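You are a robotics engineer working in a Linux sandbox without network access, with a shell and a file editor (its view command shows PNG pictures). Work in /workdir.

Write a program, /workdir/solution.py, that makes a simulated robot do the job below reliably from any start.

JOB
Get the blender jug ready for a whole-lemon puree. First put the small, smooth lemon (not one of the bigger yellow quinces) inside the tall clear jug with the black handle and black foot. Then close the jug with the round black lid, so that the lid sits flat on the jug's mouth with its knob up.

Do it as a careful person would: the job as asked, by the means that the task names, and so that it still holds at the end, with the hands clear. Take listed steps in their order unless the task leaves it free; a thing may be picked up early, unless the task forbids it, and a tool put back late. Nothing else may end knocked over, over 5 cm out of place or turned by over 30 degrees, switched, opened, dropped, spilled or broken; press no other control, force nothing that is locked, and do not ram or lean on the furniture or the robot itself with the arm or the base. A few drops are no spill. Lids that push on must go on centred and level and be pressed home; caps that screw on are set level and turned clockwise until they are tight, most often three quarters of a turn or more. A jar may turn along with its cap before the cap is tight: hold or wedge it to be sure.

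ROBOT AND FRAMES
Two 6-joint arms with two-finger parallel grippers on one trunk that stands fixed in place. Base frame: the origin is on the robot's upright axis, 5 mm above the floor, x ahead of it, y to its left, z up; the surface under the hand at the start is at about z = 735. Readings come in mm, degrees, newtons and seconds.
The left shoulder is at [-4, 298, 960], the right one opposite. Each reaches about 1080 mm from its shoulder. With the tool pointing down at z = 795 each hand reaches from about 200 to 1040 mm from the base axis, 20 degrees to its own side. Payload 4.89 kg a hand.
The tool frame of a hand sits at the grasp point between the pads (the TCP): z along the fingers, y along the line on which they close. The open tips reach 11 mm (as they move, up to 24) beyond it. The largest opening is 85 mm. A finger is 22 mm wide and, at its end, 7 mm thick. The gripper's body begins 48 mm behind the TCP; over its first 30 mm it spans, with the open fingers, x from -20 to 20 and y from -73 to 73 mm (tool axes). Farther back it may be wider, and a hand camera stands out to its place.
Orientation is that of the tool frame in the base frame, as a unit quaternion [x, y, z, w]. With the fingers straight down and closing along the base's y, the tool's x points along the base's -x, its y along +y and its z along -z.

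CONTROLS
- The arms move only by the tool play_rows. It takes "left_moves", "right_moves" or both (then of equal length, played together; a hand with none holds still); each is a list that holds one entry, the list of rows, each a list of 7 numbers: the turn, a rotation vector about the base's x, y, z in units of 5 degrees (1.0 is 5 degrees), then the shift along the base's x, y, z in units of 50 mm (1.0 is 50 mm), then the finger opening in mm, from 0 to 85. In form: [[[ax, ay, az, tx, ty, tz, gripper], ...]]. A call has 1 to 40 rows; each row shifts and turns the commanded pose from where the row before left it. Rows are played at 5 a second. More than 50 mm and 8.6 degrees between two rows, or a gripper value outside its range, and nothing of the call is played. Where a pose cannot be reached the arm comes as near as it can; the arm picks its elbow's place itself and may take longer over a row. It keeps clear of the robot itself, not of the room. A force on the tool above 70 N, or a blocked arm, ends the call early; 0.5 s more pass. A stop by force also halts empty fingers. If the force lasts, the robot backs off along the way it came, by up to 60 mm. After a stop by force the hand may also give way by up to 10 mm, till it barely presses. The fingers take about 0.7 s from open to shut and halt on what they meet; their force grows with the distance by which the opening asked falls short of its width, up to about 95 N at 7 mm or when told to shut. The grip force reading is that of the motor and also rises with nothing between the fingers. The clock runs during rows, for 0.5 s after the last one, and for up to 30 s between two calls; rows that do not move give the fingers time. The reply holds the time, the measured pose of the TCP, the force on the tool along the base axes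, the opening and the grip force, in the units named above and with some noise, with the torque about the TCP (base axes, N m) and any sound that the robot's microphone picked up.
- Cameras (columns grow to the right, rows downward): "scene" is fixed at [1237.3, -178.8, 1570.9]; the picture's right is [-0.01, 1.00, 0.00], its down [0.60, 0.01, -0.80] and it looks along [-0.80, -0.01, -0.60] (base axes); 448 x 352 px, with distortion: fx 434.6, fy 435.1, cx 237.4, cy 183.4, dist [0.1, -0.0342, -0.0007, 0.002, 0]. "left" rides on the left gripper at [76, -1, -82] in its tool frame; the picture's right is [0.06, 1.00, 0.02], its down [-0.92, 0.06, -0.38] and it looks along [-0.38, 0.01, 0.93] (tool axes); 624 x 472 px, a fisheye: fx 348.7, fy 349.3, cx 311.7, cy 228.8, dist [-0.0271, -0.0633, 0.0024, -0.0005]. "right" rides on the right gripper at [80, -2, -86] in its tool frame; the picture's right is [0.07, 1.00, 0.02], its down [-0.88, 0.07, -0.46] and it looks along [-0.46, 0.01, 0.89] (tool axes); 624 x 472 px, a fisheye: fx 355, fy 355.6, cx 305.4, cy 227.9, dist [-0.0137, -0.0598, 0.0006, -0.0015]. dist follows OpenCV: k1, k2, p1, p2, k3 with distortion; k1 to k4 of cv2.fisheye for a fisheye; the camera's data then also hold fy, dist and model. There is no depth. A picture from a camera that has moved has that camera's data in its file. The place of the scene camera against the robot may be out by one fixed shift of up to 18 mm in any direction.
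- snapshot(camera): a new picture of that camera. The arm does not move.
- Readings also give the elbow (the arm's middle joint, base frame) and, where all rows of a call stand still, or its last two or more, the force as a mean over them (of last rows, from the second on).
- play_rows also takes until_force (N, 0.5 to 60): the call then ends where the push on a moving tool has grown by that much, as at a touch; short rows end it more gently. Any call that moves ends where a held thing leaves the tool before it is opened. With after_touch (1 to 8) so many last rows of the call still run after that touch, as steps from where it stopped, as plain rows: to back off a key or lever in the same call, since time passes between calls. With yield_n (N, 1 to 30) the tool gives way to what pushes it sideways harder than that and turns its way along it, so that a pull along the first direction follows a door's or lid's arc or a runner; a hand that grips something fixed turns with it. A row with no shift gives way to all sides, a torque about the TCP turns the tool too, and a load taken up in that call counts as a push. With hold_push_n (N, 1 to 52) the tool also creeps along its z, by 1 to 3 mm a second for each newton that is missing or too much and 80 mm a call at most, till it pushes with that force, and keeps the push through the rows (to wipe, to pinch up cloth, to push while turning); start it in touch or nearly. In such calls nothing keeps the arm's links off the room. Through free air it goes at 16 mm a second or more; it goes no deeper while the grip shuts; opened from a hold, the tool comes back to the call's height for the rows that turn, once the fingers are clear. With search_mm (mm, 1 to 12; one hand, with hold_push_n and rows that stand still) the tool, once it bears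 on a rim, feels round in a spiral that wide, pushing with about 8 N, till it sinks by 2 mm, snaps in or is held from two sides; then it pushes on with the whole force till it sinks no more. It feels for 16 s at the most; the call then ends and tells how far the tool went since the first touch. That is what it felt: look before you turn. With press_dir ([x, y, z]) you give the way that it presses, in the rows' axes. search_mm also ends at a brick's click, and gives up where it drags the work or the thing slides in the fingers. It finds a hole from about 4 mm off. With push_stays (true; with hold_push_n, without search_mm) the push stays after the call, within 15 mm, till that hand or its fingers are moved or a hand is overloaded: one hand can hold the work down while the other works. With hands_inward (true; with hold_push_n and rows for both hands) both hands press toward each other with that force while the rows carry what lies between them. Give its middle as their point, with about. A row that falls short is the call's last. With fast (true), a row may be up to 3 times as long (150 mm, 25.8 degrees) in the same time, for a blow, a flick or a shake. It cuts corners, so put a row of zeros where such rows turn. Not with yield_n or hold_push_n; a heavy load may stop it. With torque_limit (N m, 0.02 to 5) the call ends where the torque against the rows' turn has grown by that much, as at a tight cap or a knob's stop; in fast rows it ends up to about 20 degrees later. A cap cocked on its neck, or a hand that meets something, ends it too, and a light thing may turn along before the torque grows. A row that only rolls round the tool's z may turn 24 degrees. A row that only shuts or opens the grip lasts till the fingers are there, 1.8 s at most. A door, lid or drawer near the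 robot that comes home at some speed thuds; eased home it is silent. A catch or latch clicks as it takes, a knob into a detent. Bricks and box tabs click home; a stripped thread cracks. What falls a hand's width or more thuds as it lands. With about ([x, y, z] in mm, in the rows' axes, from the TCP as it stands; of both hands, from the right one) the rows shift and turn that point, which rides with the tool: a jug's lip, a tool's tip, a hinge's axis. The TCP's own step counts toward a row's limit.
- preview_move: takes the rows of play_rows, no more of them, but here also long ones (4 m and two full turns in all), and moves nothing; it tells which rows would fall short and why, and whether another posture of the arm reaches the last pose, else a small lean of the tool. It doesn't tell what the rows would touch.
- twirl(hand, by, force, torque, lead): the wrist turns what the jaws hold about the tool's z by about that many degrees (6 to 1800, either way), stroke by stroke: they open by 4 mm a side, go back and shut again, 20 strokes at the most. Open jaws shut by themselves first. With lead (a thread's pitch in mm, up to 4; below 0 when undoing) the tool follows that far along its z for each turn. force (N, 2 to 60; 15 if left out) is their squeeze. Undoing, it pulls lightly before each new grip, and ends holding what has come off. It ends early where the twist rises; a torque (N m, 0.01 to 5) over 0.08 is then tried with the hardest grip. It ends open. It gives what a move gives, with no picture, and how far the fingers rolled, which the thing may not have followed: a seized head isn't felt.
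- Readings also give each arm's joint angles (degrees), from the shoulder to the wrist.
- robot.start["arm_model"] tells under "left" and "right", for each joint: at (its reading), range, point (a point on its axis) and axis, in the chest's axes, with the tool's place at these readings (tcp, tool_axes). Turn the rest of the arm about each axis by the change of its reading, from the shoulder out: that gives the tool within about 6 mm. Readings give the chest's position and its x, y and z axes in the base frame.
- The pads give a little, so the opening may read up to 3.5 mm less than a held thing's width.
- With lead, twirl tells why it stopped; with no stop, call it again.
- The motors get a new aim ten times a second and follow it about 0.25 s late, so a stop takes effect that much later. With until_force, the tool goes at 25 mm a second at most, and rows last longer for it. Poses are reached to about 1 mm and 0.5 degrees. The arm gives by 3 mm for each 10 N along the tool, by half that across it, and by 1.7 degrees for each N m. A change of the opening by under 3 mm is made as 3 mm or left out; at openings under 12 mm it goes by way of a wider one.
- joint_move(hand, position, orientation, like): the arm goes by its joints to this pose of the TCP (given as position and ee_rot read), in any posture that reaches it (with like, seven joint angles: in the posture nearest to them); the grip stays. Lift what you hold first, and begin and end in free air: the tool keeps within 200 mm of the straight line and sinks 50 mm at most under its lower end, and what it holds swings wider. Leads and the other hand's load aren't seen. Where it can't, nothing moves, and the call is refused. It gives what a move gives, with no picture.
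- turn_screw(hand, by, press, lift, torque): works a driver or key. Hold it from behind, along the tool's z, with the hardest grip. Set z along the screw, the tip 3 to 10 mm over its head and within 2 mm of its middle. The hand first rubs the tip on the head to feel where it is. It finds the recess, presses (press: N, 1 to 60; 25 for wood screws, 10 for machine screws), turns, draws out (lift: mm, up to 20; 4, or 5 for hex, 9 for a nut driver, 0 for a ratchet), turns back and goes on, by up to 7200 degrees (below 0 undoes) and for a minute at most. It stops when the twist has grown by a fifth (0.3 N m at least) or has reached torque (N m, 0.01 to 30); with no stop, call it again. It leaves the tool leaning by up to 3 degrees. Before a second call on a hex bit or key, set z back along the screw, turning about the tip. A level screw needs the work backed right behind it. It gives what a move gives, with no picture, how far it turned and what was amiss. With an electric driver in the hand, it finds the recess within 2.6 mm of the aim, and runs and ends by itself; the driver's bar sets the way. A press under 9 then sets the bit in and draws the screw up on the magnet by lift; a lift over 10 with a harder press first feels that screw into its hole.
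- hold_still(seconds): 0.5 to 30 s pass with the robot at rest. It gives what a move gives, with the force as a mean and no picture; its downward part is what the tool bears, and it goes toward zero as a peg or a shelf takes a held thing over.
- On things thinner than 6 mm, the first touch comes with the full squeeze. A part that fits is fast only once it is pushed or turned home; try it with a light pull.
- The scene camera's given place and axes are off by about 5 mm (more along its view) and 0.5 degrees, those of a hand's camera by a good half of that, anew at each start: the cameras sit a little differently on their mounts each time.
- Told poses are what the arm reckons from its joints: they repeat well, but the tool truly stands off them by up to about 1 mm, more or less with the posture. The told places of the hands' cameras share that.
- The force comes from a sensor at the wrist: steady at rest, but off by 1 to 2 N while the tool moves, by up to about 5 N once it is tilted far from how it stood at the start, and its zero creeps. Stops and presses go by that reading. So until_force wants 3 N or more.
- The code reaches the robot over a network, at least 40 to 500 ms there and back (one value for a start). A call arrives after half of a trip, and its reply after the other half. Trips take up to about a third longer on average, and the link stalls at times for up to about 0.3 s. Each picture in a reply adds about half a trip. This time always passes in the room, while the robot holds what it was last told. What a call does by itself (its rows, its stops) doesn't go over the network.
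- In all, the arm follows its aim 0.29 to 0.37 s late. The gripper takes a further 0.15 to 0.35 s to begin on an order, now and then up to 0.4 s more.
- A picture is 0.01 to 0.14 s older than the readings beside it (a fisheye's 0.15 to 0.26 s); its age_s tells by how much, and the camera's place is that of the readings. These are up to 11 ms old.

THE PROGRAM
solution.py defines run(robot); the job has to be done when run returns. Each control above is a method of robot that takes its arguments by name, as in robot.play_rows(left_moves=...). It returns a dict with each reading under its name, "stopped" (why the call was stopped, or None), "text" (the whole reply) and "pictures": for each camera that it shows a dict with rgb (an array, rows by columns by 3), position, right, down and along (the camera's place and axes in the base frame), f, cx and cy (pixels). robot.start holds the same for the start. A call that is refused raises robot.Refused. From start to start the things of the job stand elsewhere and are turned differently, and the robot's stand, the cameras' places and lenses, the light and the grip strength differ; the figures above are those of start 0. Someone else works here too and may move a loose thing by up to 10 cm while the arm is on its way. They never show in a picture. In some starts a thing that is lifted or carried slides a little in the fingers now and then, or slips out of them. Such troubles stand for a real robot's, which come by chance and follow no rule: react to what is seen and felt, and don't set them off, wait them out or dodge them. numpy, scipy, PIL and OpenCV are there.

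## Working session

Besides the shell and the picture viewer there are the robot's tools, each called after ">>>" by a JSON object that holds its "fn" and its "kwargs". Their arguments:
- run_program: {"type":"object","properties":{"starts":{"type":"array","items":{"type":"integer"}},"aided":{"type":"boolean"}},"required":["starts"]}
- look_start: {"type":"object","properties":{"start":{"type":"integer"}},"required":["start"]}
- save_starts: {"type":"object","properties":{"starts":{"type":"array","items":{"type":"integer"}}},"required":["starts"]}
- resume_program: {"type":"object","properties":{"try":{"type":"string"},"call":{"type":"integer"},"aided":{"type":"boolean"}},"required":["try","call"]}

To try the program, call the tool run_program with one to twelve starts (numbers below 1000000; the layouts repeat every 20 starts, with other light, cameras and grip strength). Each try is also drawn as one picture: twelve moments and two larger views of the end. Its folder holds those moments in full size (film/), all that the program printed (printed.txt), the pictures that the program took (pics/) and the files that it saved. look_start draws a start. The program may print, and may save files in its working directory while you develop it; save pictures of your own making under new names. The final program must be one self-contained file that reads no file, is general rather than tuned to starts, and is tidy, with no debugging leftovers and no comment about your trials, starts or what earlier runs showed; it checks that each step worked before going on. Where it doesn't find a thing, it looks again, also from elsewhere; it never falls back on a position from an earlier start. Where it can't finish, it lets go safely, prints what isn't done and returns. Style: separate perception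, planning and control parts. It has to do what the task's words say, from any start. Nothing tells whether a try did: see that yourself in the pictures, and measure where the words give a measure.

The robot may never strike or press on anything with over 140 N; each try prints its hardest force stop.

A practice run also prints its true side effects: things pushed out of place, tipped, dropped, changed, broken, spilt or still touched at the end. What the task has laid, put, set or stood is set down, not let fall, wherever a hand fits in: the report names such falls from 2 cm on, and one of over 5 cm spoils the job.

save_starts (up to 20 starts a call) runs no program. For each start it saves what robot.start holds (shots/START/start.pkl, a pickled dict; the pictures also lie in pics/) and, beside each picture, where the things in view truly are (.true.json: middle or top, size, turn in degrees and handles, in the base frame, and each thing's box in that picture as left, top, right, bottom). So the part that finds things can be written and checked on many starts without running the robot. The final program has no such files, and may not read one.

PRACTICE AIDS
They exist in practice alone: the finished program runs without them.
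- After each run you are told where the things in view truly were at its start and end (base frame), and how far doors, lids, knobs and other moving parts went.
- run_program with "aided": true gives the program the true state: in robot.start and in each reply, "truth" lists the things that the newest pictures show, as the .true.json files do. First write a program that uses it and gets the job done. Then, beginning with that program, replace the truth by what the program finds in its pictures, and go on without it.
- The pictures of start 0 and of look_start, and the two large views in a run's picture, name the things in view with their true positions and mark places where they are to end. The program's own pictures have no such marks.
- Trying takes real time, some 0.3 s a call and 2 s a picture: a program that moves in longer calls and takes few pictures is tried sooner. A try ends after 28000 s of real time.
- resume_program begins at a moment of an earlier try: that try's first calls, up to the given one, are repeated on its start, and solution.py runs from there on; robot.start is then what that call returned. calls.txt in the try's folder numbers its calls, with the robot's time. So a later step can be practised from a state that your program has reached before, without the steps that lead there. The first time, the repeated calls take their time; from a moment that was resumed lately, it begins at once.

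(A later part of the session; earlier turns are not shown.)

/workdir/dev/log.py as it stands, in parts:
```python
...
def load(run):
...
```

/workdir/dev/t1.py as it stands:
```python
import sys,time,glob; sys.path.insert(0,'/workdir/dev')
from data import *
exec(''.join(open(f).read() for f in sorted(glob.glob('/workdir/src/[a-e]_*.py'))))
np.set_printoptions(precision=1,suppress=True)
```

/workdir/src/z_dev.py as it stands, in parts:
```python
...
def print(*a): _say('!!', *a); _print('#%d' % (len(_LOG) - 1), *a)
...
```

```bash
cd /workdir; cat src/e_task.py
```

```text
# ----------------------------------------------------------------------------
# The job
# ----------------------------------------------------------------------------

ATTEMPTS = 10
CLUTTER_HEIGHT = 4.8   # in lid radii: an empty hand this high over the worktop clears its bottles
LOAD_DEPTH = 45.0      # how much lower than the hand a load hangs
# Where each hand looks from (ahead, and to its own side); one set after the other.
SURVEY_STATIONS = (((340, 200), (620, 260)),
                   ((420, 520), (660, 400), (580, 170), (300, 230)))
# Where the tool stands, in its own axes, from a thing that it measures.
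MOUTH_VIEWS = ((-38, -35, -140), (-38, 35, -140))
FRUIT_VIEWS = ((10, 90, -320), (10, -90, -320), (-100, 0, -320))
LID_VIEWS = ((20, -60, -310), (20, 60, -310))
SEATED_LID_VIEWS = ((0, -45, -120), (0, 45, -120))


class Job:
    def __init__(self, robot):
        readings = dict(robot.start)
        self.arms = {hand: Arm(robot, readings, hand) for hand in HANDS}
        self.survey_height = max(arm.pose.position[2] for arm in self.arms.values())
        self.safe_height = self.survey_height
        self.first_shots = {hand: Shot(robot.start["pictures"][hand], arm.pose, arm.opening)
                            for hand, arm in self.arms.items()}
        self.surveys = 0
        self.views = []
        self.worktop = self.mouth = self.lemon = self.lid = None
        self.lid_rest = self.lid_in_tool = None

    def persist(self, step):
        """Try a step until it has worked, with a new look round after each trouble."""
        for attempt in range(ATTEMPTS):
            try:
                if attempt or not self.views:
                    self.back_off()
                    self.survey()
                step()
                return True
            except Trouble as trouble:
                print(f"Trouble: {trouble}.")
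        return False

    def finish(self):
        """Set down whatever is still held, and leave the hands open and high up."""
        for _ in range(3):
            try:
                self.back_off()
                if self.laden_arm():
                    self.set_down(self.laden_arm())
                for arm in self.arms.values():
                    self.park(arm)
                return
            except Trouble as trouble:
                print(f"Trouble: {trouble}.")

    # Getting about

    def other(self, arm):
        return self.arms[OTHER[arm.hand]]

    def laden_arm(self):
        return next((arm for arm in self.arms.values() if arm.load), None)

    def choose_arm(self, *points):
        """The arm that best reaches the points, the first above all. The other one makes room."""
        def drawback(arm):
            return ([pose_down_on(arm.chain, point) is None for point in points],
                    level_distance(arm.chain.shoulder, points[0]))
        arm = min(self.arms.values(), key=drawback)
        self.park(self.other(arm))
        return arm

    def travel(self, arm, pose):
        arm.move(*route(arm.chain, arm.pose, pose, self.safe_height))

    def park(self, arm):
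        """Go to the arm's own side. A load stays over the worktop."""
        ahead = max(self.mouth.centre[0], 500.0) if arm.load else 380.0
        pose = raised(arm.chain, Pose(np.array([ahead, 480.0 * SIDE[arm.hand], 0.0]), tool_rotation()),
                      self.safe_height + 30)
        if arm.short_of(pose) > 10:
            self.travel(arm, pose)

    def back_off(self):
        for arm in self.arms.values():
            arm.withdraw()
        for arm in self.arms.values():
            if arm.load or SIDE[arm.hand] * arm.pose.position[1] < 80:
                self.park(arm)
            if not arm.load and arm.grip < FULL_OPENING:
                arm.set_grip(FULL_OPENING)

    def set_down(self, arm):
        if not arm.chain.reaches(arm.load.rest):
            arm = self.hand_over(arm)
        self.park(self.other(arm))
        self.travel(arm, arm.load.rest.offset([0, 0, -APPROACH]))
        arm.feel_toward(arm.load.rest.offset([0, 0, 8]), 4)
        arm.release(arm.load.release)
        arm.withdraw()

    # Looking

    def survey(self):
        """Look over the worktop. The lid, being plainest, gives its height and the blender's size."""
        self.views = []
        for arm in (arm for arm in self.arms.values() if not arm.load):
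            shots = []
            for ahead, aside in SURVEY_STATIONS[self.surveys % len(SURVEY_STATIONS)]:
                station = Pose(np.array([ahead, SIDE[arm.hand] * aside, 0.0]), tool_rotation())
                self.travel(arm, raised(arm.chain, station, self.survey_height))
                shots.append(arm.shoot())
            if arm.hand in self.first_shots:
                shots.append(self.first_shots.pop(arm.hand))
                arm.mount = mount_error(shots)
            self.views += [shot.view(arm.mount) for shot in shots]
        self.surveys += 1
        if self.laden_arm():
            return
        lid = find_lid(self.views, self.survey_height - np.arange(640, 300, -20))
        self.lid = require(lid or self.lid, "the lid is not in sight")
        if self.worktop is None:
            self.worktop = lid.centre[2] - LID_EDGE_HEIGHT * lid.radius
            self.safe_height = self.worktop + CLUTTER_HEIGHT * lid.radius + LOAD_DEPTH

    def look_over(self, arm, point, offsets):
        views = []
        poses = poses_over(arm.chain, point, offsets, self.safe_height - LOAD_DEPTH)
        for pose in require(poses, "a thing is too far off to look at"):
            self.travel(arm, pose)
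            views.append(arm.look())
            if arm.load:
                self.hide_lemon(arm, views[-1])
        return views

    def measure_mouth(self, arm, guess):
        """The jug's mouth near the guess, seen from right above, and these views; else None."""
        for _ in range(3):
            views = self.look_over(arm, guess.centre, MOUTH_VIEWS)
            near = track_mouth(views, guess, self.worktop)
            if level_distance(near.centre, guess.centre) < 20:
                mouth = measure_disc(views, near, GLASS_EDGE, 25.0)
                return (mouth, views) if is_mouth(views, mouth, self.worktop, self.lid.radius) else None
            if near.support < 0.35:
                break
            guess = near
        return None

    def locate_jug(self, arm=None):
        """Measure the jug's mouth anew. Returns whether the lemon lies in the jug."""
        height = self.worktop + JUG_HEIGHT * self.lid.radius
        guesses = [Disc(at_height(foot, height), MOUTH_RADIUS * self.lid.radius)
                   for foot, _ in find_jug_feet(self.views, self.worktop, self.lid.radius, worktop_plan())]
        for guess in ([self.mouth] if self.mouth else []) + guesses:
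            found = self.measure_mouth(arm or self.choose_arm(guess.centre), guess)
            if found:
                self.mouth, views = found
                return holds_lemon(views, self.mouth, self.worktop)
        raise Trouble("the jug is not in sight")

    def jug_foot(self):
        return at_height(self.mouth.centre, self.worktop + FOOT_HEIGHT * self.lid.radius)

    def watch_jug(self, watcher, *keep_clear):
        """Post the free hand beside the jug, which the laden one will hardly see. Returns its view."""
        self.travel(watcher, pose_aside(watcher.chain, watcher.hand, [self.jug_foot(), *keep_clear], self.safe_height))
        return watcher.look()

    def check_jug(self, watcher, reference):
        require(looks_unchanged(reference, watcher.look(), self.jug_foot(), self.mouth.radius), "the jug has moved")

    def locate_lemon(self):
        """Find the lemon. Returns the arm that is to take it, and that arm's views of it."""
        radius = LEMON_RADIUS * self.mouth.radius / MOUTH_RADIUS
        guesses = likely_lemons(self.views, self.worktop, radius, worktop_plan())[:6]
        for _ in range(8):
            guess = require(guesses, "the lemon is not in sight").pop(0)
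            arm = self.choose_arm(guess.centre, self.mouth.centre)
            views = self.look_over(arm, guess.centre, FRUIT_VIEWS)
            for near in likely_lemons(views, self.worktop, radius, local_plan(guess.centre, 170.0))[:1]:
                self.lemon = measure_ball(views, near)
                if level_distance(near.centre, guess.centre) > 50:
                    guesses.insert(0, near)
                elif lemon_doubt(views, self.lemon, self.worktop, radius) < 0.85:
                    return arm, views
        raise Trouble("the lemon is not in sight")

    def measure_lid(self, arm):
        for _ in range(3):
            guess = Disc(self.lid.centre, self.lid.radius)
            views = self.look_over(arm, guess.centre, SEATED_LID_VIEWS if self.covers_mouth(guess) else LID_VIEWS)
            near = track_disc(views[-1], guess, LID_EDGE, 130.0)
            lid = fit_outline(measure_disc(views, near, LID_EDGE, 25.0), views, LID_EDGE,
                              [10, 10, 10, 3, 0.15, 0.15], (8.0, 4.0, 2.0))
            require(is_lid(views, lid), "the lid is no longer where it was")
            self.lid = lid
            if level_distance(lid.centre, guess.centre) < 35:
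                return
        raise Trouble("the lid keeps moving")

    def covers_mouth(self, lid):
        return np.linalg.norm(lid.centre - self.mouth.centre) < lid.radius

    def lemon_in_hand(self, arm, view):
        """The lemon as it sits between the fingers, or None."""
        seen = track_ball(view, Ball(arm.pose.to_base(LEMON_IN_TOOL), self.lemon.radius), 18.0)
        return seen if seen.support > 0.45 and inside_values(view, seen, "yellow").mean() > 0.05 else None

    def hide_lemon(self, arm, view):
        held = require(self.lemon_in_hand(arm, view), "the lemon is not to be seen in the fingers")
        view.hide(held.outline(view.position)[0])

    # The lemon

    def fill_jug(self):
        if self.locate_jug():
            return
        arm = self.laden_arm() or self.take_lemon()
        if not pose_down_on(arm.chain, self.mouth.centre):
            arm = self.hand_over(arm)
        self.park(self.other(arm))
        self.lower_lemon(arm)
        require(self.locate_jug(arm), "the lemon is not in the jug")

    def take_lemon(self):
        arm, views = self.locate_lemon()
        lemon = self.lemon
        obstacles = np.vstack([clutter_points(views + best_views(self.views, lemon, 3), lemon, self.worktop),
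                               jug_points(self.mouth, self.worktop)])
        grasp = require(plan_lemon_grasp(arm.chain, lemon, obstacles, self.worktop), "the lemon is out of reach")
        arm.set_grip(lemon_opening(lemon))
        self.travel(arm, grasp.offset([0, 0, -APPROACH]))
        seen = track_ball(arm.look(), lemon, 20.0)
        require(seen.support > 0.45 and np.linalg.norm(seen.centre - lemon.centre) < 10, "the lemon has moved")
        grasp = grasp.shifted(seen.centre - lemon.centre)
        arm.feel_toward(grasp, 6)
        require(arm.short_of(grasp) < 8, "something is in the fingers' way")
        require(self.lemon_in_hand(arm, arm.look()), "the lemon is not between the fingers")
        arm.grip_gently(2 * lemon.radius)
        if not arm.grips():
            arm.release(lemon_opening(lemon))
            raise Trouble("the fingers missed the lemon")
        arm.load = Load(arm.pose, lemon_opening(lemon))
        before = arm.look()
        arm.move(arm.pose.offset([0, 0, -30]), step=6.0)
        if leaves_came_along(before, arm.look()):
            arm.feel_toward(arm.load.rest, 4)
            arm.release(arm.load.release)
            raise Trouble("a twig was caught with the lemon")
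        arm.withdraw()
        return arm

    def hand_over(self, giver):
        """Pass the lemon to the other hand, which is returned."""
        taker, load = self.other(giver), giver.load
        offered, taking = handover_poses(giver.hand, self.safe_height + 20)
        self.park(taker)
        self.travel(giver, offered)
        held = require(self.lemon_in_hand(giver, giver.look()), "the lemon is not to be seen in the fingers")
        taking = Pose(held.centre, taking.rotation).offset(-LEMON_IN_TOOL)
        taker.set_grip(lemon_opening(held))
        self.travel(taker, taking.offset([0, 0, -APPROACH]))
        taker.feel_toward(taking, 6)
        require(taker.short_of(taking) < 8, "the other hand did not get round the lemon")
        taker.grip_gently(2 * held.radius)
        if not taker.grips():
            taker.release(load.release)
            raise Trouble("the other hand missed the lemon")
        giver.release(load.release)
        taker.load, taker.way_out = load, None
        giver.way_out = giver.pose.offset([0, 0, -APPROACH])
        giver.withdraw()
        return taker

    def lower_lemon(self, arm):
        """Take the lemon as deep into the mouth as the hand fits, and let go there."""
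        self.locate_jug(arm)
        reference = self.watch_jug(self.other(arm))
        at_rim = require(pose_down_on(arm.chain, self.mouth.centre), "the jug is out of reach")
        self.travel(arm, at_rim.shifted(60 * UP))
        self.check_jug(self.other(arm), reference)
        opening = arm.opening + 10
        if arm.feel_toward(at_rim.shifted(-entry_depth(self.mouth, opening, at_rim.lean) * UP), 4):
            require(arm.pose.position[2] < self.mouth.centre[2], "the lemon met something over the jug's mouth")
            arm.move(arm.pose.shifted(10 * UP))
        self.check_jug(self.other(arm), reference)
        arm.release(opening)
        if self.lemon_in_hand(arm, arm.look()):
            arm.move(at_rim.shifted(10 * UP), step=8.0)
            arm.set_grip(FULL_OPENING)
        arm.withdraw()

    # The lid

    def close_jug(self):
        arm = self.laden_arm() or self.choose_arm(self.lid.centre, self.mouth.centre)
        watcher, reference = self.other(arm), None
        if not arm.load:
            self.measure_lid(arm)
            if sits_flat(self.lid, self.mouth):
                return
            if not self.covers_mouth(self.lid):
                require(self.locate_jug(arm), "the lemon is not in the jug")
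                reference = self.watch_jug(watcher, self.lid.centre)
            self.take_lid(arm)
        if reference is None:
            self.park(arm)
            require(self.locate_jug(watcher), "the lemon is not in the jug")
            reference = self.watch_jug(watcher)
        self.seat_lid(arm, reference)
        self.measure_lid(arm)
        require(sits_flat(self.lid, self.mouth), "the lid does not sit flat")

    def follow_lid(self, arm, tolerance):
        """Look at the lid under the hand. Returns how far it lies from where it was thought to be."""
        expected, self.lid = self.lid, track_disc(arm.look(), self.lid, LID_EDGE, 20.0)
        shift = self.lid.centre - expected.centre
        require(self.lid.support > 0.5 and np.linalg.norm(shift) < tolerance, "the lid has moved")
        return shift

    def take_lid(self, arm):
        """Feel for the lid's face beside the knob, so that the pads cover the whole knob, and grip it."""
        lid = self.lid
        lean = require(pose_down_on(arm.chain, self.mouth.centre), "the jug is out of reach").lean
        grasp = require(plan_lid_grasp(arm.chain, lid, lean, jug_points(self.mouth, self.worktop), self.worktop),
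                        "the lid is out of reach")
        arm.set_grip(knob_opening(lid))
        self.travel(arm, grasp.shifted(50 * lid.normal))
        grasp = grasp.shifted(self.follow_lid(arm, 12))
        arm.move(grasp.shifted(35 * lid.normal))
        touched = arm.feel_toward(grasp.shifted(-12 * lid.normal), 4)
        require(touched and arm.short_of(grasp) < 12, "the finger tips did not come down beside the knob")
        arm.move(arm.pose.shifted(5 * lid.normal))
        self.follow_lid(arm, 6)
        if not self.covers_mouth(lid):
            self.lid_rest = arm.pose
        arm.set_grip(0)
        if abs(arm.opening - KNOB_WIDTH * lid.radius) > 12:
            arm.release(knob_opening(lid))
            raise Trouble("the fingers missed the knob")
        arm.load = Load(self.lid_rest, knob_opening(lid))
        self.lid_in_tool = self.lid.moved(arm.pose.inverse())
        arm.withdraw()

    def seating_pose(self, arm):
        """See how the lid sits in the fingers now. Returns the tool's pose that would seat it."""
        view = arm.look()
        held = fit_tilted_lid([view], self.lid_in_tool.moved(arm.pose))
        require(is_lid([view], held), "the lid is not to be seen in the fingers")
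        self.lid_in_tool = held.moved(arm.pose.inverse())
        centred = Pose(seated_lid(self.mouth, self.lid).centre, levelling(held) * arm.pose.rotation)
        return centred.offset(-self.lid_in_tool.centre)

    def seat_lid(self, arm, reference):
        rotation = tool_rotation(homeward(arm.chain, self.mouth.centre), arm.load.rest.lean)
        self.travel(arm, Pose(self.mouth.centre + 90 * UP, rotation))
        self.lid = seated_lid(self.mouth, self.lid)
        arm.move(self.seating_pose(arm).shifted(28 * UP), step=12.0)
        self.check_jug(self.other(arm), reference)
        seat = self.seating_pose(arm)
        arm.move(seat.shifted(22 * UP), step=5.0)
        require(arm.feel_toward(seat.shifted(-8 * UP), 5), "the lid met no jug")
        if arm.short_of(seat) > 5:
            arm.press_down(20, search_mm=8)
        else:
            arm.press_down(20)
        require(arm.pose.position[2] < seat.position[2] + 7, "the lid did not go into the mouth")
        arm.release(arm.load.release)
        arm.withdraw()


def run(robot):
    job = Job(robot)
    filled = job.persist(job.fill_jug)
    closed = filled and job.persist(job.close_jug)
    job.finish()
    if closed:
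        print("Done: the lemon is in the jug and the lid sits flat on its mouth.")
    elif filled:
        print("Not done: the lemon is in the jug, but the lid is not seated.")
    else:
        print("Not done: the lemon is not in the jug, and the jug is not closed.")
```

```bash
cd /workdir; cat src/z_dev.py dev/tr.sh dev/ed.py dev/rp.py; dev/tr.sh 018_start61 25 60
```

```text
# ---- development wrapper (never part of the final file)
import pickle as _pk, traceback as _tb, time as _time
np.set_printoptions(precision=1, suppress=True)
_LOG = []; _TRUTH = {}; _TXT = []
def _say(*a): _TXT.append(' '.join(str(x) for x in a))
class _Rec:
    def __init__(s, robot):
        s.r = robot; s.start = robot.start; s.Refused = robot.Refused; s.note('start', {}, robot.start)
    def note(s, name, kw, rep):
        for t in rep.get('truth') or []:
            if isinstance(t, dict) and 'centre' in t:
                o = _TRUTH.get(t['name'])
                if t['name'] in ('lid', 'jar lid', 'bottle cap', 'screw cap', 'wooden spoon', 'quince') and o and np.linalg.norm(np.subtract(o['centre'], t['centre'])) > 70: o = None
                if o and (np.linalg.norm(np.subtract(o['centre'], t['centre'])) > 2.5) and (t['name'] not in ('lemon', 'blender lid') or not any(a.load for a in _JOB[0].arms.values())):
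                    _say('     ~moved', t['name'], np.subtract(t['centre'], o['centre']), t.get('tilt'))
                _TRUTH[t['name']] = t
        d = {k: v for k, v in rep.items() if k != 'pictures'}
        d['pictures'] = {c: {k: v for k, v in p.items() if k != 'rgb'} for c, p in (rep.get('pictures') or {}).items()}
        _LOG.append((name, kw, d))
        if name == 'play_rows':
            h = 'left' if 'left_moves' in kw else 'right'
            _say('  #%d' % (len(_LOG) - 1), h[0], np.array(rep[h + '_position']), 'F', rep[h + '_contact_force'], 'o %.0f' % kw[h + '_moves'][0][0][6], rep[h + '_opening'], rep[h + '_finger_force'], {k: v for k, v in kw.items() if 'moves' not in k} or '', rep['stopped'] or '', rep.get('heard') or '')
        elif name == 'snapshot': _say('  #%d' % (len(_LOG) - 1), 'snap', kw['camera'])
    def __getattr__(s, name):
        def call(**kw):
            rep = getattr(s.r, name)(**kw); s.note(name, kw, rep); return rep
        return call
def _true(name):
    t = _TRUTH.get(name)
    if not t: return None
    p = np.array(t['centre'], float)
    if name == 'blender jug':
        a = np.radians(t['yaw']); p -= (t['size'][0] - t['size'][1] * 1.025) / 2 * np.array([np.cos(a), np.sin(a), 0]); p[2] = t['foot_top_z'][1]
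    return p
def _show(x):
    if isinstance(x, (Disc, Ball)):
        ts = [(n, _true(n)) for n in (('lemon',) if isinstance(x, Ball) else ('blender jug', 'blender lid')) if _true(n) is not None]
        e = min(((np.linalg.norm(x.centre - p), n[-3:], x.centre - p) for n, p in ts), default=None, key=lambda q: q[0])
        return '<%s r%.1f s%.2f%s%s>' % (x.centre, x.radius, x.support, ' t%.1f' % x.tilt if isinstance(x, Disc) else '', ' err %s %s' % e[1:] if e and e[0] < 150 else '')
    if isinstance(x, Pose):
        a, _, z = x.rotation.as_matrix().T
        return '<%s cam %.0f from %.0f lean %.0f>' % (x.position, azimuth_of(a), azimuth_of(-z), np.degrees(np.arccos(-z[2])))
    if isinstance(x, (list, tuple)): return '[' + ', '.join(_show(y) for y in x[:4]) + ']'
    if isinstance(x, (float, np.floating)): return '%.2f' % x
    return str(x)
def _wrap(name):
    f = globals()[name]
    def g(*a, **k):
        _DEPTH[0] += 1
        try: r = f(*a, **k)
        finally: _DEPTH[0] -= 1
        if not _DEPTH[0]: _say(name, _show(r))
        return r
    globals()[name] = g
_DEPTH = [0]; _JOB = []
for _n in 'mount_error find_lid find_jug_feet measure_disc track_mouth track_disc is_mouth holds_lemon likely_lemons measure_ball lemon_doubt plan_lemon_grasp track_ball leaves_came_along fit_outline fit_tilted_lid plan_lid_grasp looks_unchanged sits_flat entry_depth free_spots measure_lid measure_mouth'.split():
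    if _n in globals(): _wrap(_n)
_init = Job.__init__
def _new_init(s, robot): _JOB[:] = [s]; _init(s, robot)
Job.__init__ = _new_init
_print = print
def print(*a): _say('!!', *a); _print('#%d' % (len(_LOG) - 1), *a)
_run = run
def run(robot):
    _LOG.clear(); _TRUTH.clear(); _TXT.clear(); t0 = _time.process_time()
    try: _run(_Rec(robot))
    except Exception: _say(_tb.format_exc()); _print('CRASH', _tb.format_exc()[-300:])
    finally:
        if not getattr(robot, 'replay', False) is True:
            _pk.dump(_LOG, open('log.pkl', 'wb')); open('trace.txt', 'w').write('\n'.join(_TXT) + '\n')
        _print('cpu %.0f' % (_time.process_time() - t0))
#!/bin/sh
# tr.sh run from to
awk -v a=$2 -v b=$3 '/^  #/{n=substr($1,2)+0} n>=a&&n<=b' /workdir/runs/$1/trace.txt | grep -v -E "~moved (lid|jar lid|bottle cap|screw cap) " | cut -c1-${4:-170}
def sub(p,*pairs):
    s=open(p).read()
    for a,b in zip(pairs[::2],pairs[1::2]):
        assert s.count(a)==1,(a,s.count(a)); s=s.replace(a,b)
    open(p,'w').write(s)
def between(p,a,b):
    s=open(p).read(); i=s.index(a); return s[i:s.index(b,i)]
A,B,C,D,E=['/workdir/src/'+f+'.py' for f in 'a_head b_perception c_planning d_control e_task'.split()]
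from t1 import *
import log as lg
class Run:
    def __init__(s, run):
        s.name = run; s.L = lg.load(run); s.n = int(run.split('start')[1]); s.T = truth(s.n); s.R = s.T['lr'] + 1.2; s.z0 = s.T['z0']
        s.snaps = [i for i, l in enumerate(s.L) if l[0] == 'snapshot']; s.trace = open(f'/workdir/runs/{run}/trace.txt').read().split('\n')
        m = [np.array(l.split('[')[1].split(']')[0].split(), float) for l in s.trace if l.startswith('mount_error')]
        s.mount = dict(zip(HANDS, m)); s.start = s.L[0][2]
    def view(s, n, cam=None):
        c, p = lg.pic(s.L, n, cam); st = next(d for _, _, d in s.L[n::-1] if c + '_position' in d)
        tool = Pose(np.array(st[c + '_position']), Rotation.from_quat(st[c + '_ee_rot']))
        v = Shot(p, tool, st[c + '_opening']).view(s.mount[c]); v.tool = tool; v.hand = c; v.opening = st[c + '_opening']; return v
    def at(s, word):
        """trace call numbers just before lines that start with word"""
        out, n = [], 0
        for l in s.trace:
            if l.startswith('  #'): n = int(l.split()[0][1:])
            elif l.startswith(word): out.append(n)
        return out
    def before(s, n, k): return [s.view(i) for i in [j for j in s.snaps if j <= n][-k:]]
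    def survey(s): return [s.view(0, h) for h in HANDS] + [s.view(i) for i in s.snaps if i <= s.at('find_lid')[0]]
    def true(s, name, n):
        for _, _, d in s.L[n::-1]:
            for t in d.get('truth') or []:
                if isinstance(t, dict) and t['name'] == name: return np.array(t['centre'], float)
  #25 snap right
track_ball <[ 982.1 -330.5  760. ] r31.2 s0.89 err mon [-0.9  0.5  1. ]>
  #26 r [ 981.1 -328.6  767.1] F [-0.7, -0.8, 3.5] o 61 61.1 0.3   
  #27 r [ 981.  -328.5  767.5] F [-1.1, -0.3, 4.1] o 58 58.7 2.4   
  #28 r [ 981.  -328.5  767.4] F [-0.7, -0.6, 3.3] o 62 61.7 0.0   
  #29 r [ 981.  -328.3  767.9] F [-1.3, -0.5, 6.2] o 57 58.1 7.5   
  #30 r [ 981.  -329.1  766.7] F [-1.0, 0.2, 2.9] o 60 60.4 0.0   
  #31 r [ 980.7 -329.2  767.2] F [-1.2, 0.3, 4.6] o 55 56.8 12.5   
  #32 snap right
  #33 r [ 970.6 -317.1  791.9] F [-1.0, -0.9, 0.9] o 55 56.8 12.1   
  #34 snap right
leaves_came_along False
  #35 r [ 945.4 -293.9  853.2] F [-1.6, -0.9, 1.0] o 55 56.8 11.6   
  #36 r [ 639.5   -5.  1163.2] F [3.3, 1.4, -4.1] o 55 56.8 12.1   
  #37 snap right
track_ball <[ 639.1    2.9 1162.5] r31.2 s0.93 err mon [-0.9 -0.1  2.5]>
  #38 l [ 380.7  479.2 1170.8] F [0.1, 0.2, 0.1] o 75 75.2 0.0   
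  #39 l [ 638.9   99.5 1205.1] F [1.3, 0.8, 0.0] o 75 75.2 0.0   
  #40 l [ 638.9    6.6 1164.7] F [1.5, 0.6, 0.2] o 75 75.2 0.0 {'until_force': 6}  
  #41 l [ 638.7    6.6 1165. ] F [1.0, 0.4, -1.1] o 61 62.4 5.1  stopped in row 3 (right hand): the held thing left the tool; the commanded pose is now the measured one 
  #42 l [ 638.8    6.7 1164.7] F [1.3, 1.2, -1.0] o 65 65.3 0.7   
  #43 l [ 637.9    6.7 1164.5] F [0.4, 0.8, -0.7] o 60 60.4 0.0  stopped in row 3 (left hand): the held thing left the tool; the commanded pose is now the measured one 
  #44 l [ 637.8    6.9 1164.3] F [-0.2, 1.3, -1.7] o 57 58.1 2.7   
  #45 l [ 637.8    6.9 1164.7] F [0.9, 0.6, 0.1] o 60 60.7 0.1   thud
     ~moved red rose [-2. -3.  0.] 1
  #46 l [ 637.8    6.8 1164.7] F [1.1, 0.6, 0.4] o 55 55.4 0.2   thud
  #47 l [ 637.8    6.8 1164.7] F [1.1, 0.5, 0.4] o 52 52.8 0.0   
  #48 l [ 637.8    6.9 1164.7] F [1.0, 0.7, 0.2] o 49 49.5 0.1   
  #49 l [ 637.8    6.8 1164.7] F [1.3, 0.6, 0.3] o 75 75.6 0.0   
!! Trouble: the other hand missed the lemon.
  #50 l [ 637.9   99.1 1205.2] F [1.3, 0.5, 0.3] o 75 75.6 0.0   
  #51 l [ 637.9   99.  1205.2] F [1.2, 0.8, 0.0] o 85 85.1 0.0   
  #52 r [ 840.7 -473.  1172.5] F [0.8, -0.5, -0.6] o 55 55.4 0.0   
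!! Trouble: the right hand has lost what it held.
  #53 r [ 840.6 -472.9 1172.6] F [0.9, -0.2, -0.5] o 85 85.1 0.0   
  #54 l [ 420.7  521.  1210.1] F [-0.3, 0.1, 0.1] o 85 85.1 0.0   
  #55 snap left
  #56 l [ 660.2  399.  1211.4] F [0.1, 0.9, 0.2] o 85 85.1 0.0   
  #57 snap left
  #58 l [ 579.9  170.4 1210.9] F [-0.2, 1.0, -0.1] o 85 85.1 0.1   
  #59 snap left
  #60 l [ 299.3  229.9 1210.9] F [-0.2, 0.8, 0.2] o 85 85.1 0.1   
```

```bash
cd /workdir; cat > /tmp/a.py <<'E'
import pickle,numpy as np
L=pickle.load(open('runs/018_start61/log.pkl','rb'))
for i in range(31,53):
    n,kw,d=L[i]
    t=[t for t in d.get('truth') or [] if isinstance(t,dict) and t['name']=='lemon']
    print(i,n,d.get('t'),'R',d.get('right_opening'),d.get('right_finger_force'),d.get('right_contact_force'),'L',d.get('left_opening'),d.get('left_finger_force'),d.get('left_contact_force'), t and (t[0]['centre'],t[0].get('tilt'),t[0].get('yaw'),t[0]['size']))
print(L[41][2]['text'])
E
python3 /tmp/a.py; ls runs/018_start61 runs/018_start61/pics | head -80
```

```text
31 play_rows 63.1 R 56.8 12.5 [-1.2, 0.3, 4.6] L 85.1 0.0 [0.1, 0.6, 0.3] ([983.0, -332.0, 759.0], 1, -93.0, [63.0, 66.0, 62.0])
32 snapshot None R None None None L None None None ([983.0, -332.0, 759.0], 1, -93.0, [63.0, 66.0, 62.0])
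33 play_rows 65.4 R 56.8 12.1 [-1.0, -0.9, 0.9] L 85.1 0.0 [0.2, 0.7, 0.3] ([973.0, -320.0, 783.0], 1, -93.0, [63.0, 66.0, 62.0])
34 snapshot None R None None None L None None None ([973.0, -320.0, 783.0], 1, -93.0, [63.0, 66.0, 62.0])
35 play_rows 67.8 R 56.8 11.6 [-1.6, -0.9, 1.0] L 85.1 0.0 [0.1, 0.4, 0.3] ([948.0, -297.0, 844.0], 1, -93.0, [63.0, 66.0, 62.0])
36 play_rows 74.9 R 56.8 12.1 [3.3, 1.4, -4.1] L 85.1 0.1 [-0.2, 0.2, 0.1] ([640.0, 3.0, 1160.0], 98, 172.0, [63.0, 66.0, 62.0])
37 snapshot None R None None None L None None None ([640.0, 3.0, 1160.0], 98, 172.0, [63.0, 66.0, 62.0])
38 play_rows 76.8 R 56.8 11.9 [3.1, 1.1, -3.9] L 75.2 0.0 [0.1, 0.2, 0.1] ([640.0, 3.0, 1159.0], 98, 172.0, [63.0, 66.0, 62.0])
39 play_rows 80.5 R 56.8 12.1 [3.3, 2.5, -3.6] L 75.2 0.0 [1.3, 0.8, 0.0] ([640.0, 3.0, 1159.0], 98, 172.0, [63.0, 66.0, 62.0])
40 play_rows 85.3 R 56.8 12.7 [3.7, 2.2, -4.1] L 75.2 0.0 [1.5, 0.6, 0.2] ([640.0, 3.0, 1159.0], 98, 172.0, [63.0, 66.0, 62.0])
41 play_rows 87.6 R 55.4 0.1 [3.0, 1.8, -2.8] L 62.4 5.1 [1.0, 0.4, -1.1] ([640.0, 0.0, 1162.0], 97, 173.0, [63.0, 66.0, 62.0])
42 play_rows 88.8 R 56.1 0.2 [3.0, 1.1, -2.6] L 65.3 0.7 [1.3, 1.2, -1.0] ([640.0, -1.0, 1161.0], 96, 173.0, [63.0, 66.0, 62.0])
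43 play_rows 90.8 R 56.1 1.2 [4.0, 1.2, -3.8] L 60.4 0.0 [0.4, 0.8, -0.7] ([640.0, -8.0, 1156.0], 106, 171.0, [63.0, 66.0, 62.0])
44 play_rows 92.1 R 56.1 1.3 [4.3, 0.9, -2.7] L 58.1 2.7 [-0.2, 1.3, -1.7] ([640.0, -9.0, 1157.0], 107, 172.0, [63.0, 66.0, 62.0])
45 play_rows 93.4 R 55.4 0.1 [2.8, 1.7, -3.5] L 60.7 0.1 [0.9, 0.6, 0.1] ([629.0, -106.0, 756.0], 33, -148.0, [63.0, 66.0, 62.0])
46 play_rows 95.2 R 55.4 0.1 [2.7, 1.4, -3.9] L 55.4 0.2 [1.1, 0.6, 0.4] ([237.0, -697.0, 38.0], 87, 127.0, [63.0, 66.0, 62.0])
47 play_rows 97.1 R 55.4 0.0 [2.8, 1.7, -3.6] L 52.8 0.0 [1.1, 0.5, 0.4] ([218.0, -734.0, 36.0], 51, -99.0, [63.0, 66.0, 62.0])
48 play_rows 98.4 R 55.4 0.1 [2.8, 1.5, -3.6] L 49.5 0.1 [1.0, 0.7, 0.2] ([218.0, -734.0, 36.0], 51, -99.0, [63.0, 66.0, 62.0])
49 play_rows 100.1 R 55.4 0.2 [2.7, 1.5, -3.7] L 75.6 0.0 [1.3, 0.6, 0.3] ([218.0, -734.0, 36.0], 51, -99.0, [63.0, 66.0, 62.0])
50 play_rows 103.0 R 55.4 0.1 [2.9, 1.2, -3.7] L 75.6 0.0 [1.3, 0.5, 0.3] ([218.0, -734.0, 36.0], 51, -99.0, [63.0, 66.0, 62.0])
51 play_rows 104.6 R 55.4 0.1 [2.8, 1.0, -3.5] L 85.1 0.0 [1.2, 0.8, 0.0] ([218.0, -734.0, 36.0], 51, -99.0, [63.0, 66.0, 62.0])
52 play_rows 110.3 R 55.4 0.0 [0.8, -0.5, -0.6] L 85.1 0.1 [1.0, 0.9, 0.2] ([218.0, -734.0, 36.0], 51, -99.0, [63.0, 66.0, 62.0])
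t: 87.6
left_position: [638.7, 6.6, 1165.0]
left_ee_rot: [0.001, 0.84, -0.543, 0.0]
left_contact_force: [1.0, 0.4, -1.1]
left_mean force: [1.32, 2.63, -0.17]
left_torque: [-0.05, 0.15, -0.11]
left_opening: 62.4
left_finger_force: 5.1
left_joint angles: [5.7, 17.2, 0.0, 91.2, 120.8, 24.8, 13.6]
left_elbow: [184.0, 401.0, 1365.9]
right_position: [639.0, -4.8, 1163.6]
right_ee_rot: [0.595, 0.593, 0.387, -0.381]
right_contact_force: [3.0, 1.8, -2.8]
right_mean force: [3.28, -0.29, -2.02]
right_torque: [0.3, 0.14, 0.4]
right_opening: 55.4
right_finger_force: 0.1
right_joint angles: [5.9, 17.3, 0.0, 91.7, 123.1, 25.1, 105.2]
right_elbow: [184.9, -400.0, 1366.1]
left joints allow a turn about the tool's z of: [190.0, -160.0]
chest position: [-0.1, -0.1, 960.0]
chest axes: [[1.0, 0.0, 0.0], [0.0, 1.0, 0.0], [0.0, 0.0, 1.0]]
stopped in row 3 (right hand): the held thing left the tool; the commanded pose is now the measured one
runs/018_start61:
calls.txt
film
film.png
log.pkl
pics
printed.txt
solution.py
trace.txt

runs/018_start61/pics:
000_left.json
000_left.png
000_right.json
000_right.png
000_scene.json
000_scene.png
002_left.json
002_left.png
005_left.json
005_left.png
007_right.json
007_right.png
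010_right.json
010_right.png
014_left.json
014_left.png
016_left.json
016_left.png
021_right.json
021_right.png
024_right.json
024_right.png
026_right.json
026_right.png
030_right.json
030_right.png
033_right.json
033_right.png
041_right.json
041_right.png
044_right.json
044_right.png
048_right.json
048_right.png
072_left.json
072_left.png
075_left.json
075_left.png
077_left.json
077_left.png
079_left.json
079_left.png
082_right.json
082_right.png
084_right.json
084_right.png
086_right.json
086_right.png
089_right.json
089_right.png
093_left.json
093_left.png
095_left.json
095_left.png
099_right.json
099_right.png
101_right.json
101_right.png
104_right.json
104_right.png
107_left.json
107_left.png
110_left.json
110_left.png
112_right.json
112_right.png
114_right.json
114_right.png
118_left.json
```

```bash
cd /workdir; cat dev/grip.py; for p in 013 015 016 017 018; do python3 dev/grip.py $p; done
```

```text
import sys; sys.path.insert(0,'/workdir/dev')
import log as lg, numpy as np, glob
for run in [x.split('/')[-1] for x in sorted(glob.glob('/workdir/runs/%s*'%sys.argv[1]))]:
    L=lg.load(run); out=[]; last={}; mn={}
    for i,(n,kw,d) in enumerate(L):
        if n=='play_rows':
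            h='right' if 'right_moves' in kw else 'left'; o=kw[h+'_moves'][0][0][6]; F=d[h+'_finger_force']
            if o!=last.get(h):
                if h in mn and o>last[h]: out.append('end %.1f F%.0f |'%mn[h])
                mn.pop(h,None)
                if 20<o<last.get(h,0) and o<64: out.append('%s%d %.0f>%.1f F%.0f'%(h[0],i,o,d[h+'_opening'],F))
            elif 20<o<64 and F>.8: mn[h]=(d[h+'_opening'],F)
            last[h]=o
    print(run[4:],', '.join(out))
start21 r26 55>58.8 F16, r27 52>58.1 F27, l37 55>62.9 F42, end 57.1 F25 |, end 61.5 F38 |
start23 l51 46>54.7 F25, end 54.7 F26 |
start23 r26 47>51.2 F15, r27 44>49.6 F22, r28 41>49.6 F22, end 49.3 F21 |
start24 r26 57>59.7 F10, r27 54>58.3 F21, r28 51>58.1 F31, end 57.5 F31 |
start25 r26 55>58.1 F13, r27 52>54.8 F18, r28 49>52.4 F22, r29 46>48.8 F20, end 48.4 F18 |
start28 r38 49>51.9 F7, r39 46>51.3 F14, r40 43>50.1 F17, r41 40>48.0 F23, end 48.0 F19 |
start34 r26 47>50.9 F21, r27 44>47.9 F27, end 47.1 F23 |
start38 r26 54>58.0 F12, r27 51>55.6 F14, r28 48>52.4 F17, r29 45>50.4 F20, end 50.4 F19 |
start39 r26 47>50.6 F13, r27 44>49.3 F17, r28 41>46.7 F23, end 47.4 F19 |
start21 r26 59>59.8 F2, r27 56>58.8 F11, l37 59>63.2 F17, end 58.5 F12 |, end 60.9 F9 |
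start25 r26 59>58.7 F6, r27 56>58.1 F11, end 57.6 F10 |
start38 r26 58>59.1 F4, r27 55>58.0 F9, end 58.0 F9 |
start39 r26 51>51.8 F5, r27 48>51.2 F11, end 51.2 F10 |
start26 r32 56>58.0 F3, r33 53>56.8 F8, end 56.8 F9 |
start27 r32 53>54.9 F5, r33 50>53.5 F16, end 53.5 F16 |
start29 r32 56>58.0 F8, end 57.2 F6 |
start30 r26 51>52.3 F5, r27 48>51.6 F12, end 51.1 F13 |
start31 r32 53>53.5 F10, end 53.1 F10 |
start32 r38 53>53.8 F2, r39 50>52.3 F8, end 52.3 F8 |
start33 r26 52>52.5 F4, r27 49>50.8 F13, end 50.8 F13 |
start35 r26 56>57.9 F10, end 57.9 F11 |
start36 r26 56>58.5 F8, end 58.5 F8 |
start37 r52 53>54.0 F3, r53 50>52.9 F12, end 52.9 F12 |, r85 54>54.4 F2, r86 51>52.9 F10, end 52.9 F10 |
start37 r26 56>56.5 F0, r27 53>54.0 F3, r29 52>53.6 F6, r31 50>53.3 F8, r33 49>52.6 F17, end 51.8 F15 |
start40 r26 63>63.2 F0, r27 60>62.1 F2, r29 58>60.0 F7, r31 57>58.4 F13, end 58.9 F12 |
start41 r26 62>62.5 F0, r27 59>59.2 F4, r29 57>58.3 F9, r31 56>57.6 F14, l41 62>64.4 F17, end 57.6 F14 |, end 62.8 F7 |
start42 r26 64>64.5 F0, r27 61>61.5 F1, r29 59>60.0 F4, r31 58>59.7 F7, r33 56>58.8 F13, end 58.8 F14 |
start44 r27 61>61.0 F0, r28 58>60.7 F5, r30 57>60.7 F6, r32 55>60.3 F11, end 59.6 F10 |
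start49 r26 60>60.4 F0, r27 57>62.7 F2, r29 55>56.6 F5, r31 54>55.9 F9, end 55.9 F9 |
start53 r27 54>54.5 F1, r28 51>52.8 F7, r30 50>51.9 F13, end 51.9 F12 |, r70 54>54.5 F0, r71 51>51.9 F16, r101 54>54.5 F0, r102 51>54.0 F0, r103 48>50.8 F22, end 50.8 F22 |
start56 r26 60>60.5 F0, r27 57>58.0 F4, r29 55>58.0 F7, r31 54>57.2 F11, end 57.2 F11 |
start61 r26 61>61.1 F0, r27 58>58.7 F2, r29 57>58.1 F8, r31 55>56.8 F12, l41 61>62.4 F5, l43 60>60.4 F0, l44 57>58.1 F3, l46 55>55.4 F0, l47 52>52.8 F0, l48 49>49.5 F0, end 56.8 F12 |
```

```bash
cd /workdir; cat > dev/g2.py <<'E'
import sys,pickle,glob,numpy as np
from scipy.spatial.transform import Rotation as R
np.set_printoptions(precision=1,suppress=True)
for run in sys.argv[1:]:
    L=pickle.load(open(f'/workdir/runs/{run}/log.pkl','rb')); print(run)
    last=None
    for i,(n,kw,d) in enumerate(L):
        t=[t for t in d.get('truth') or [] if isinstance(t,dict) and t['name']=='lemon']
        if n!='play_rows' or not t: continue
        h='right' if 'right_moves' in kw else 'left'
        p=R.from_quat(d[h+'_ee_rot']).inv().apply(np.array(t[0]['centre'])-d[h+'_position'])
        if np.linalg.norm(p)<30 or last==i-1 and 0:
            print(' ',i,h[0],p,'cmd %.1f'%kw[h+'_moves'][0][0][6],d[h+'_opening'],d[h+'_finger_force'],d[h+'_contact_force'],t[0].get('tilt'),{k:v for k,v in t[0].items() if k not in('name','centre','size','yaw','tilt','foot_top_z','box','boxes')},(d['stopped'] or '')[:40],d.get('heard') or '')
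E
python3 dev/g2.py 015_start25 015_start38 018_start40 017_start29 | cut -c1-220
```

```text
015_start25
  24 r [-0.7  1.4 11.5] cmd 75.9 76.3 0.0 [0.6, 0.2, -0.4] 2 {}  
  26 r [-0.6  0.2 13.2] cmd 54.9 58.1 12.8 [0.3, -0.7, 1.0] 4 {}  
  27 r [-0.5  0.1 13.8] cmd 51.9 54.8 18.5 [-0.4, 0.5, 1.2] 4 {}  
  28 r [-0.4  0.1 14.2] cmd 48.9 52.4 22.0 [-0.2, 0.6, 2.8] 4 {}  
  29 r [-0.6  0.1 14.7] cmd 45.9 48.8 19.5 [-0.3, 1.2, 3.8] 5 {}  
  31 r [-1.1 -0.  14.1] cmd 45.9 48.8 19.9 [1.4, 0.0, -2.3] 5 {}  
  33 r [-0.6 -0.2 14.8] cmd 45.9 48.8 19.5 [0.6, 0.2, -2.0] 5 {}  
  34 r [-2.4 -0.4 15.2] cmd 45.9 48.4 17.6 [0.3, 0.0, -1.1] 35 {}  
  36 r [-2.1 -0.4 14.6] cmd 45.9 48.4 17.5 [-0.1, 0.0, -0.9] 35 {}  
  38 r [-3.  -0.4 14.7] cmd 45.9 48.4 17.7 [0.1, 0.1, -1.4] 35 {}  
015_start38
  24 r [ 0.7  0.8 11.8] cmd 75.3 75.1 0.1 [-1.6, -0.6, -0.3] 1 {}  
  26 r [ 0.   0.2 13.2] cmd 54.3 58.0 11.5 [-2.0, 0.1, 1.8] 2 {}  
  27 r [ 0.1  0.2 13.8] cmd 51.3 55.6 14.5 [-2.0, 0.0, 3.5] 2 {}  
  28 r [-0.1  0.9 14.3] cmd 48.3 52.4 17.4 [-2.0, -0.2, 5.4] 2 {}  
  29 r [ 0.4  0.8 14.5] cmd 45.3 50.4 19.6 [-2.9, 0.2, 4.6] 2 {}  
  31 r [ 0.4  0.3 14.7] cmd 45.3 50.4 19.3 [-1.0, -0.8, -2.4] 2 {}  
  33 r [-0.3  0.6 15.1] cmd 45.3 50.4 19.3 [-1.6, -0.5, -2.3] 2 {}  
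  34 r [-0.1  1.  15.3] cmd 45.3 50.4 19.1 [-0.7, -0.5, -0.7] 32 {}  
  36 r [ 0.3  0.1 15.3] cmd 45.3 50.4 18.9 [-0.4, 0.1, -0.9] 32 {}  
  38 r [ 0.   0.3 14.9] cmd 45.3 50.4 18.8 [-0.7, 0.0, -0.6] 32 {}  
018_start40
  24 r [-0.7 -0.2  4.9] cmd 76.8 77.3 0.1 [0.0, -0.2, 0.1] 0 {}  
  26 r [-0.7  1.1  4.9] cmd 62.8 63.2 0.4 [-0.1, 0.0, 0.3] 2 {}  
  27 r [-1.1  0.1  4.9] cmd 59.8 62.1 2.1 [0.4, 0.2, 0.4] 7 {} stopped in row 3 (right hand): the held  
  28 r [0.4 0.3 4.7] cmd 63.0 63.2 0.5 [0.2, 0.2, 0.2] 8 {}  
  29 r [-0.2 -0.4  5.3] cmd 58.3 60.0 7.4 [0.1, -0.3, 1.6] 9 {}  
  30 r [1.9 0.2 4.8] cmd 61.5 62.3 0.1 [-0.5, 0.1, 0.4] 13 {}  
  31 r [ 1.3 -0.6  5.9] cmd 56.8 58.4 13.0 [0.0, 0.1, 0.7] 13 {}  
  33 r [ 2.4 -0.6  9.4] cmd 56.8 59.1 7.5 [-0.1, 0.1, -1.4] 15 {} stopped in row 2 (right hand): the held  
  34 r [ 3.  -0.2  9.7] cmd 56.8 58.9 12.0 [0.5, -0.1, -1.7] 15 {}  
  35 r [ 3.7 -0.4 10.2] cmd 56.8 58.9 12.1 [0.1, -0.4, -1.6] 19 {}  
  49 r [ 3.4 -0.9 10. ] cmd 56.8 58.9 12.0 [0.5, 0.2, -0.6] 19 {}  
  51 r [ 3.3 -0.4  9.7] cmd 56.8 58.9 12.1 [1.0, -0.8, -1.2] 19 {}  
  55 r [ 3.1 -0.1 10.2] cmd 56.8 58.9 11.8 [0.2, -0.6, -1.0] 19 {}  
  57 r [ 2.9 -0.2  9.9] cmd 56.8 58.9 12.0 [0.0, -0.4, -1.3] 19 {}  
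017_start29
  30 r [ 0.5 -0.   7.2] cmd 72.7 73.3 0.1 [-0.2, 0.4, -0.6] 2 {}  
  32 r [ 0.4 -0.   7.5] cmd 55.7 58.0 7.6 [-0.4, 0.7, 0.3] 2 {}  
  34 r [ 0.9 -0.2  7.7] cmd 55.7 58.0 7.0 [-0.8, 0.7, -1.9] 2 {}  
  36 r [ 0.5 -0.5  7.8] cmd 55.7 58.0 7.2 [0.1, 1.2, -1.1] 2 {}  
  37 r [ 0.7 -0.2  7.7] cmd 55.7 58.0 7.5 [0.6, 0.0, -2.0] 16 {}  
  39 r [-0.3 -0.2  7.3] cmd 55.7 58.0 7.6 [1.2, 0.0, -2.4] 16 {}  
  43 r [ 0.9 -0.1  9.7] cmd 55.7 57.2 6.4 [0.7, 0.2, -2.0] 17 {} stopped in row 9 (right hand): the held  
  44 r [-0.1 -0.5  9.9] cmd 55.7 57.2 6.5 [0.7, -0.4, -1.7] 18 {}  
  58 r [0.8 0.2 9.1] cmd 55.7 57.2 6.0 [0.6, -0.5, -1.9] 18 {}  
  60 r [ 0.1 -0.2  9.8] cmd 55.7 57.2 7.3 [0.2, -0.5, -1.0] 18 {}  
  64 r [1.1 0.  9.7] cmd 55.7 57.2 6.5 [0.9, 0.4, -2.0] 18 {}  
  66 r [ 0.1 -0.1  9.9] cmd 55.7 57.2 6.4 [0.2, 0.1, -2.2] 18 {}  
```

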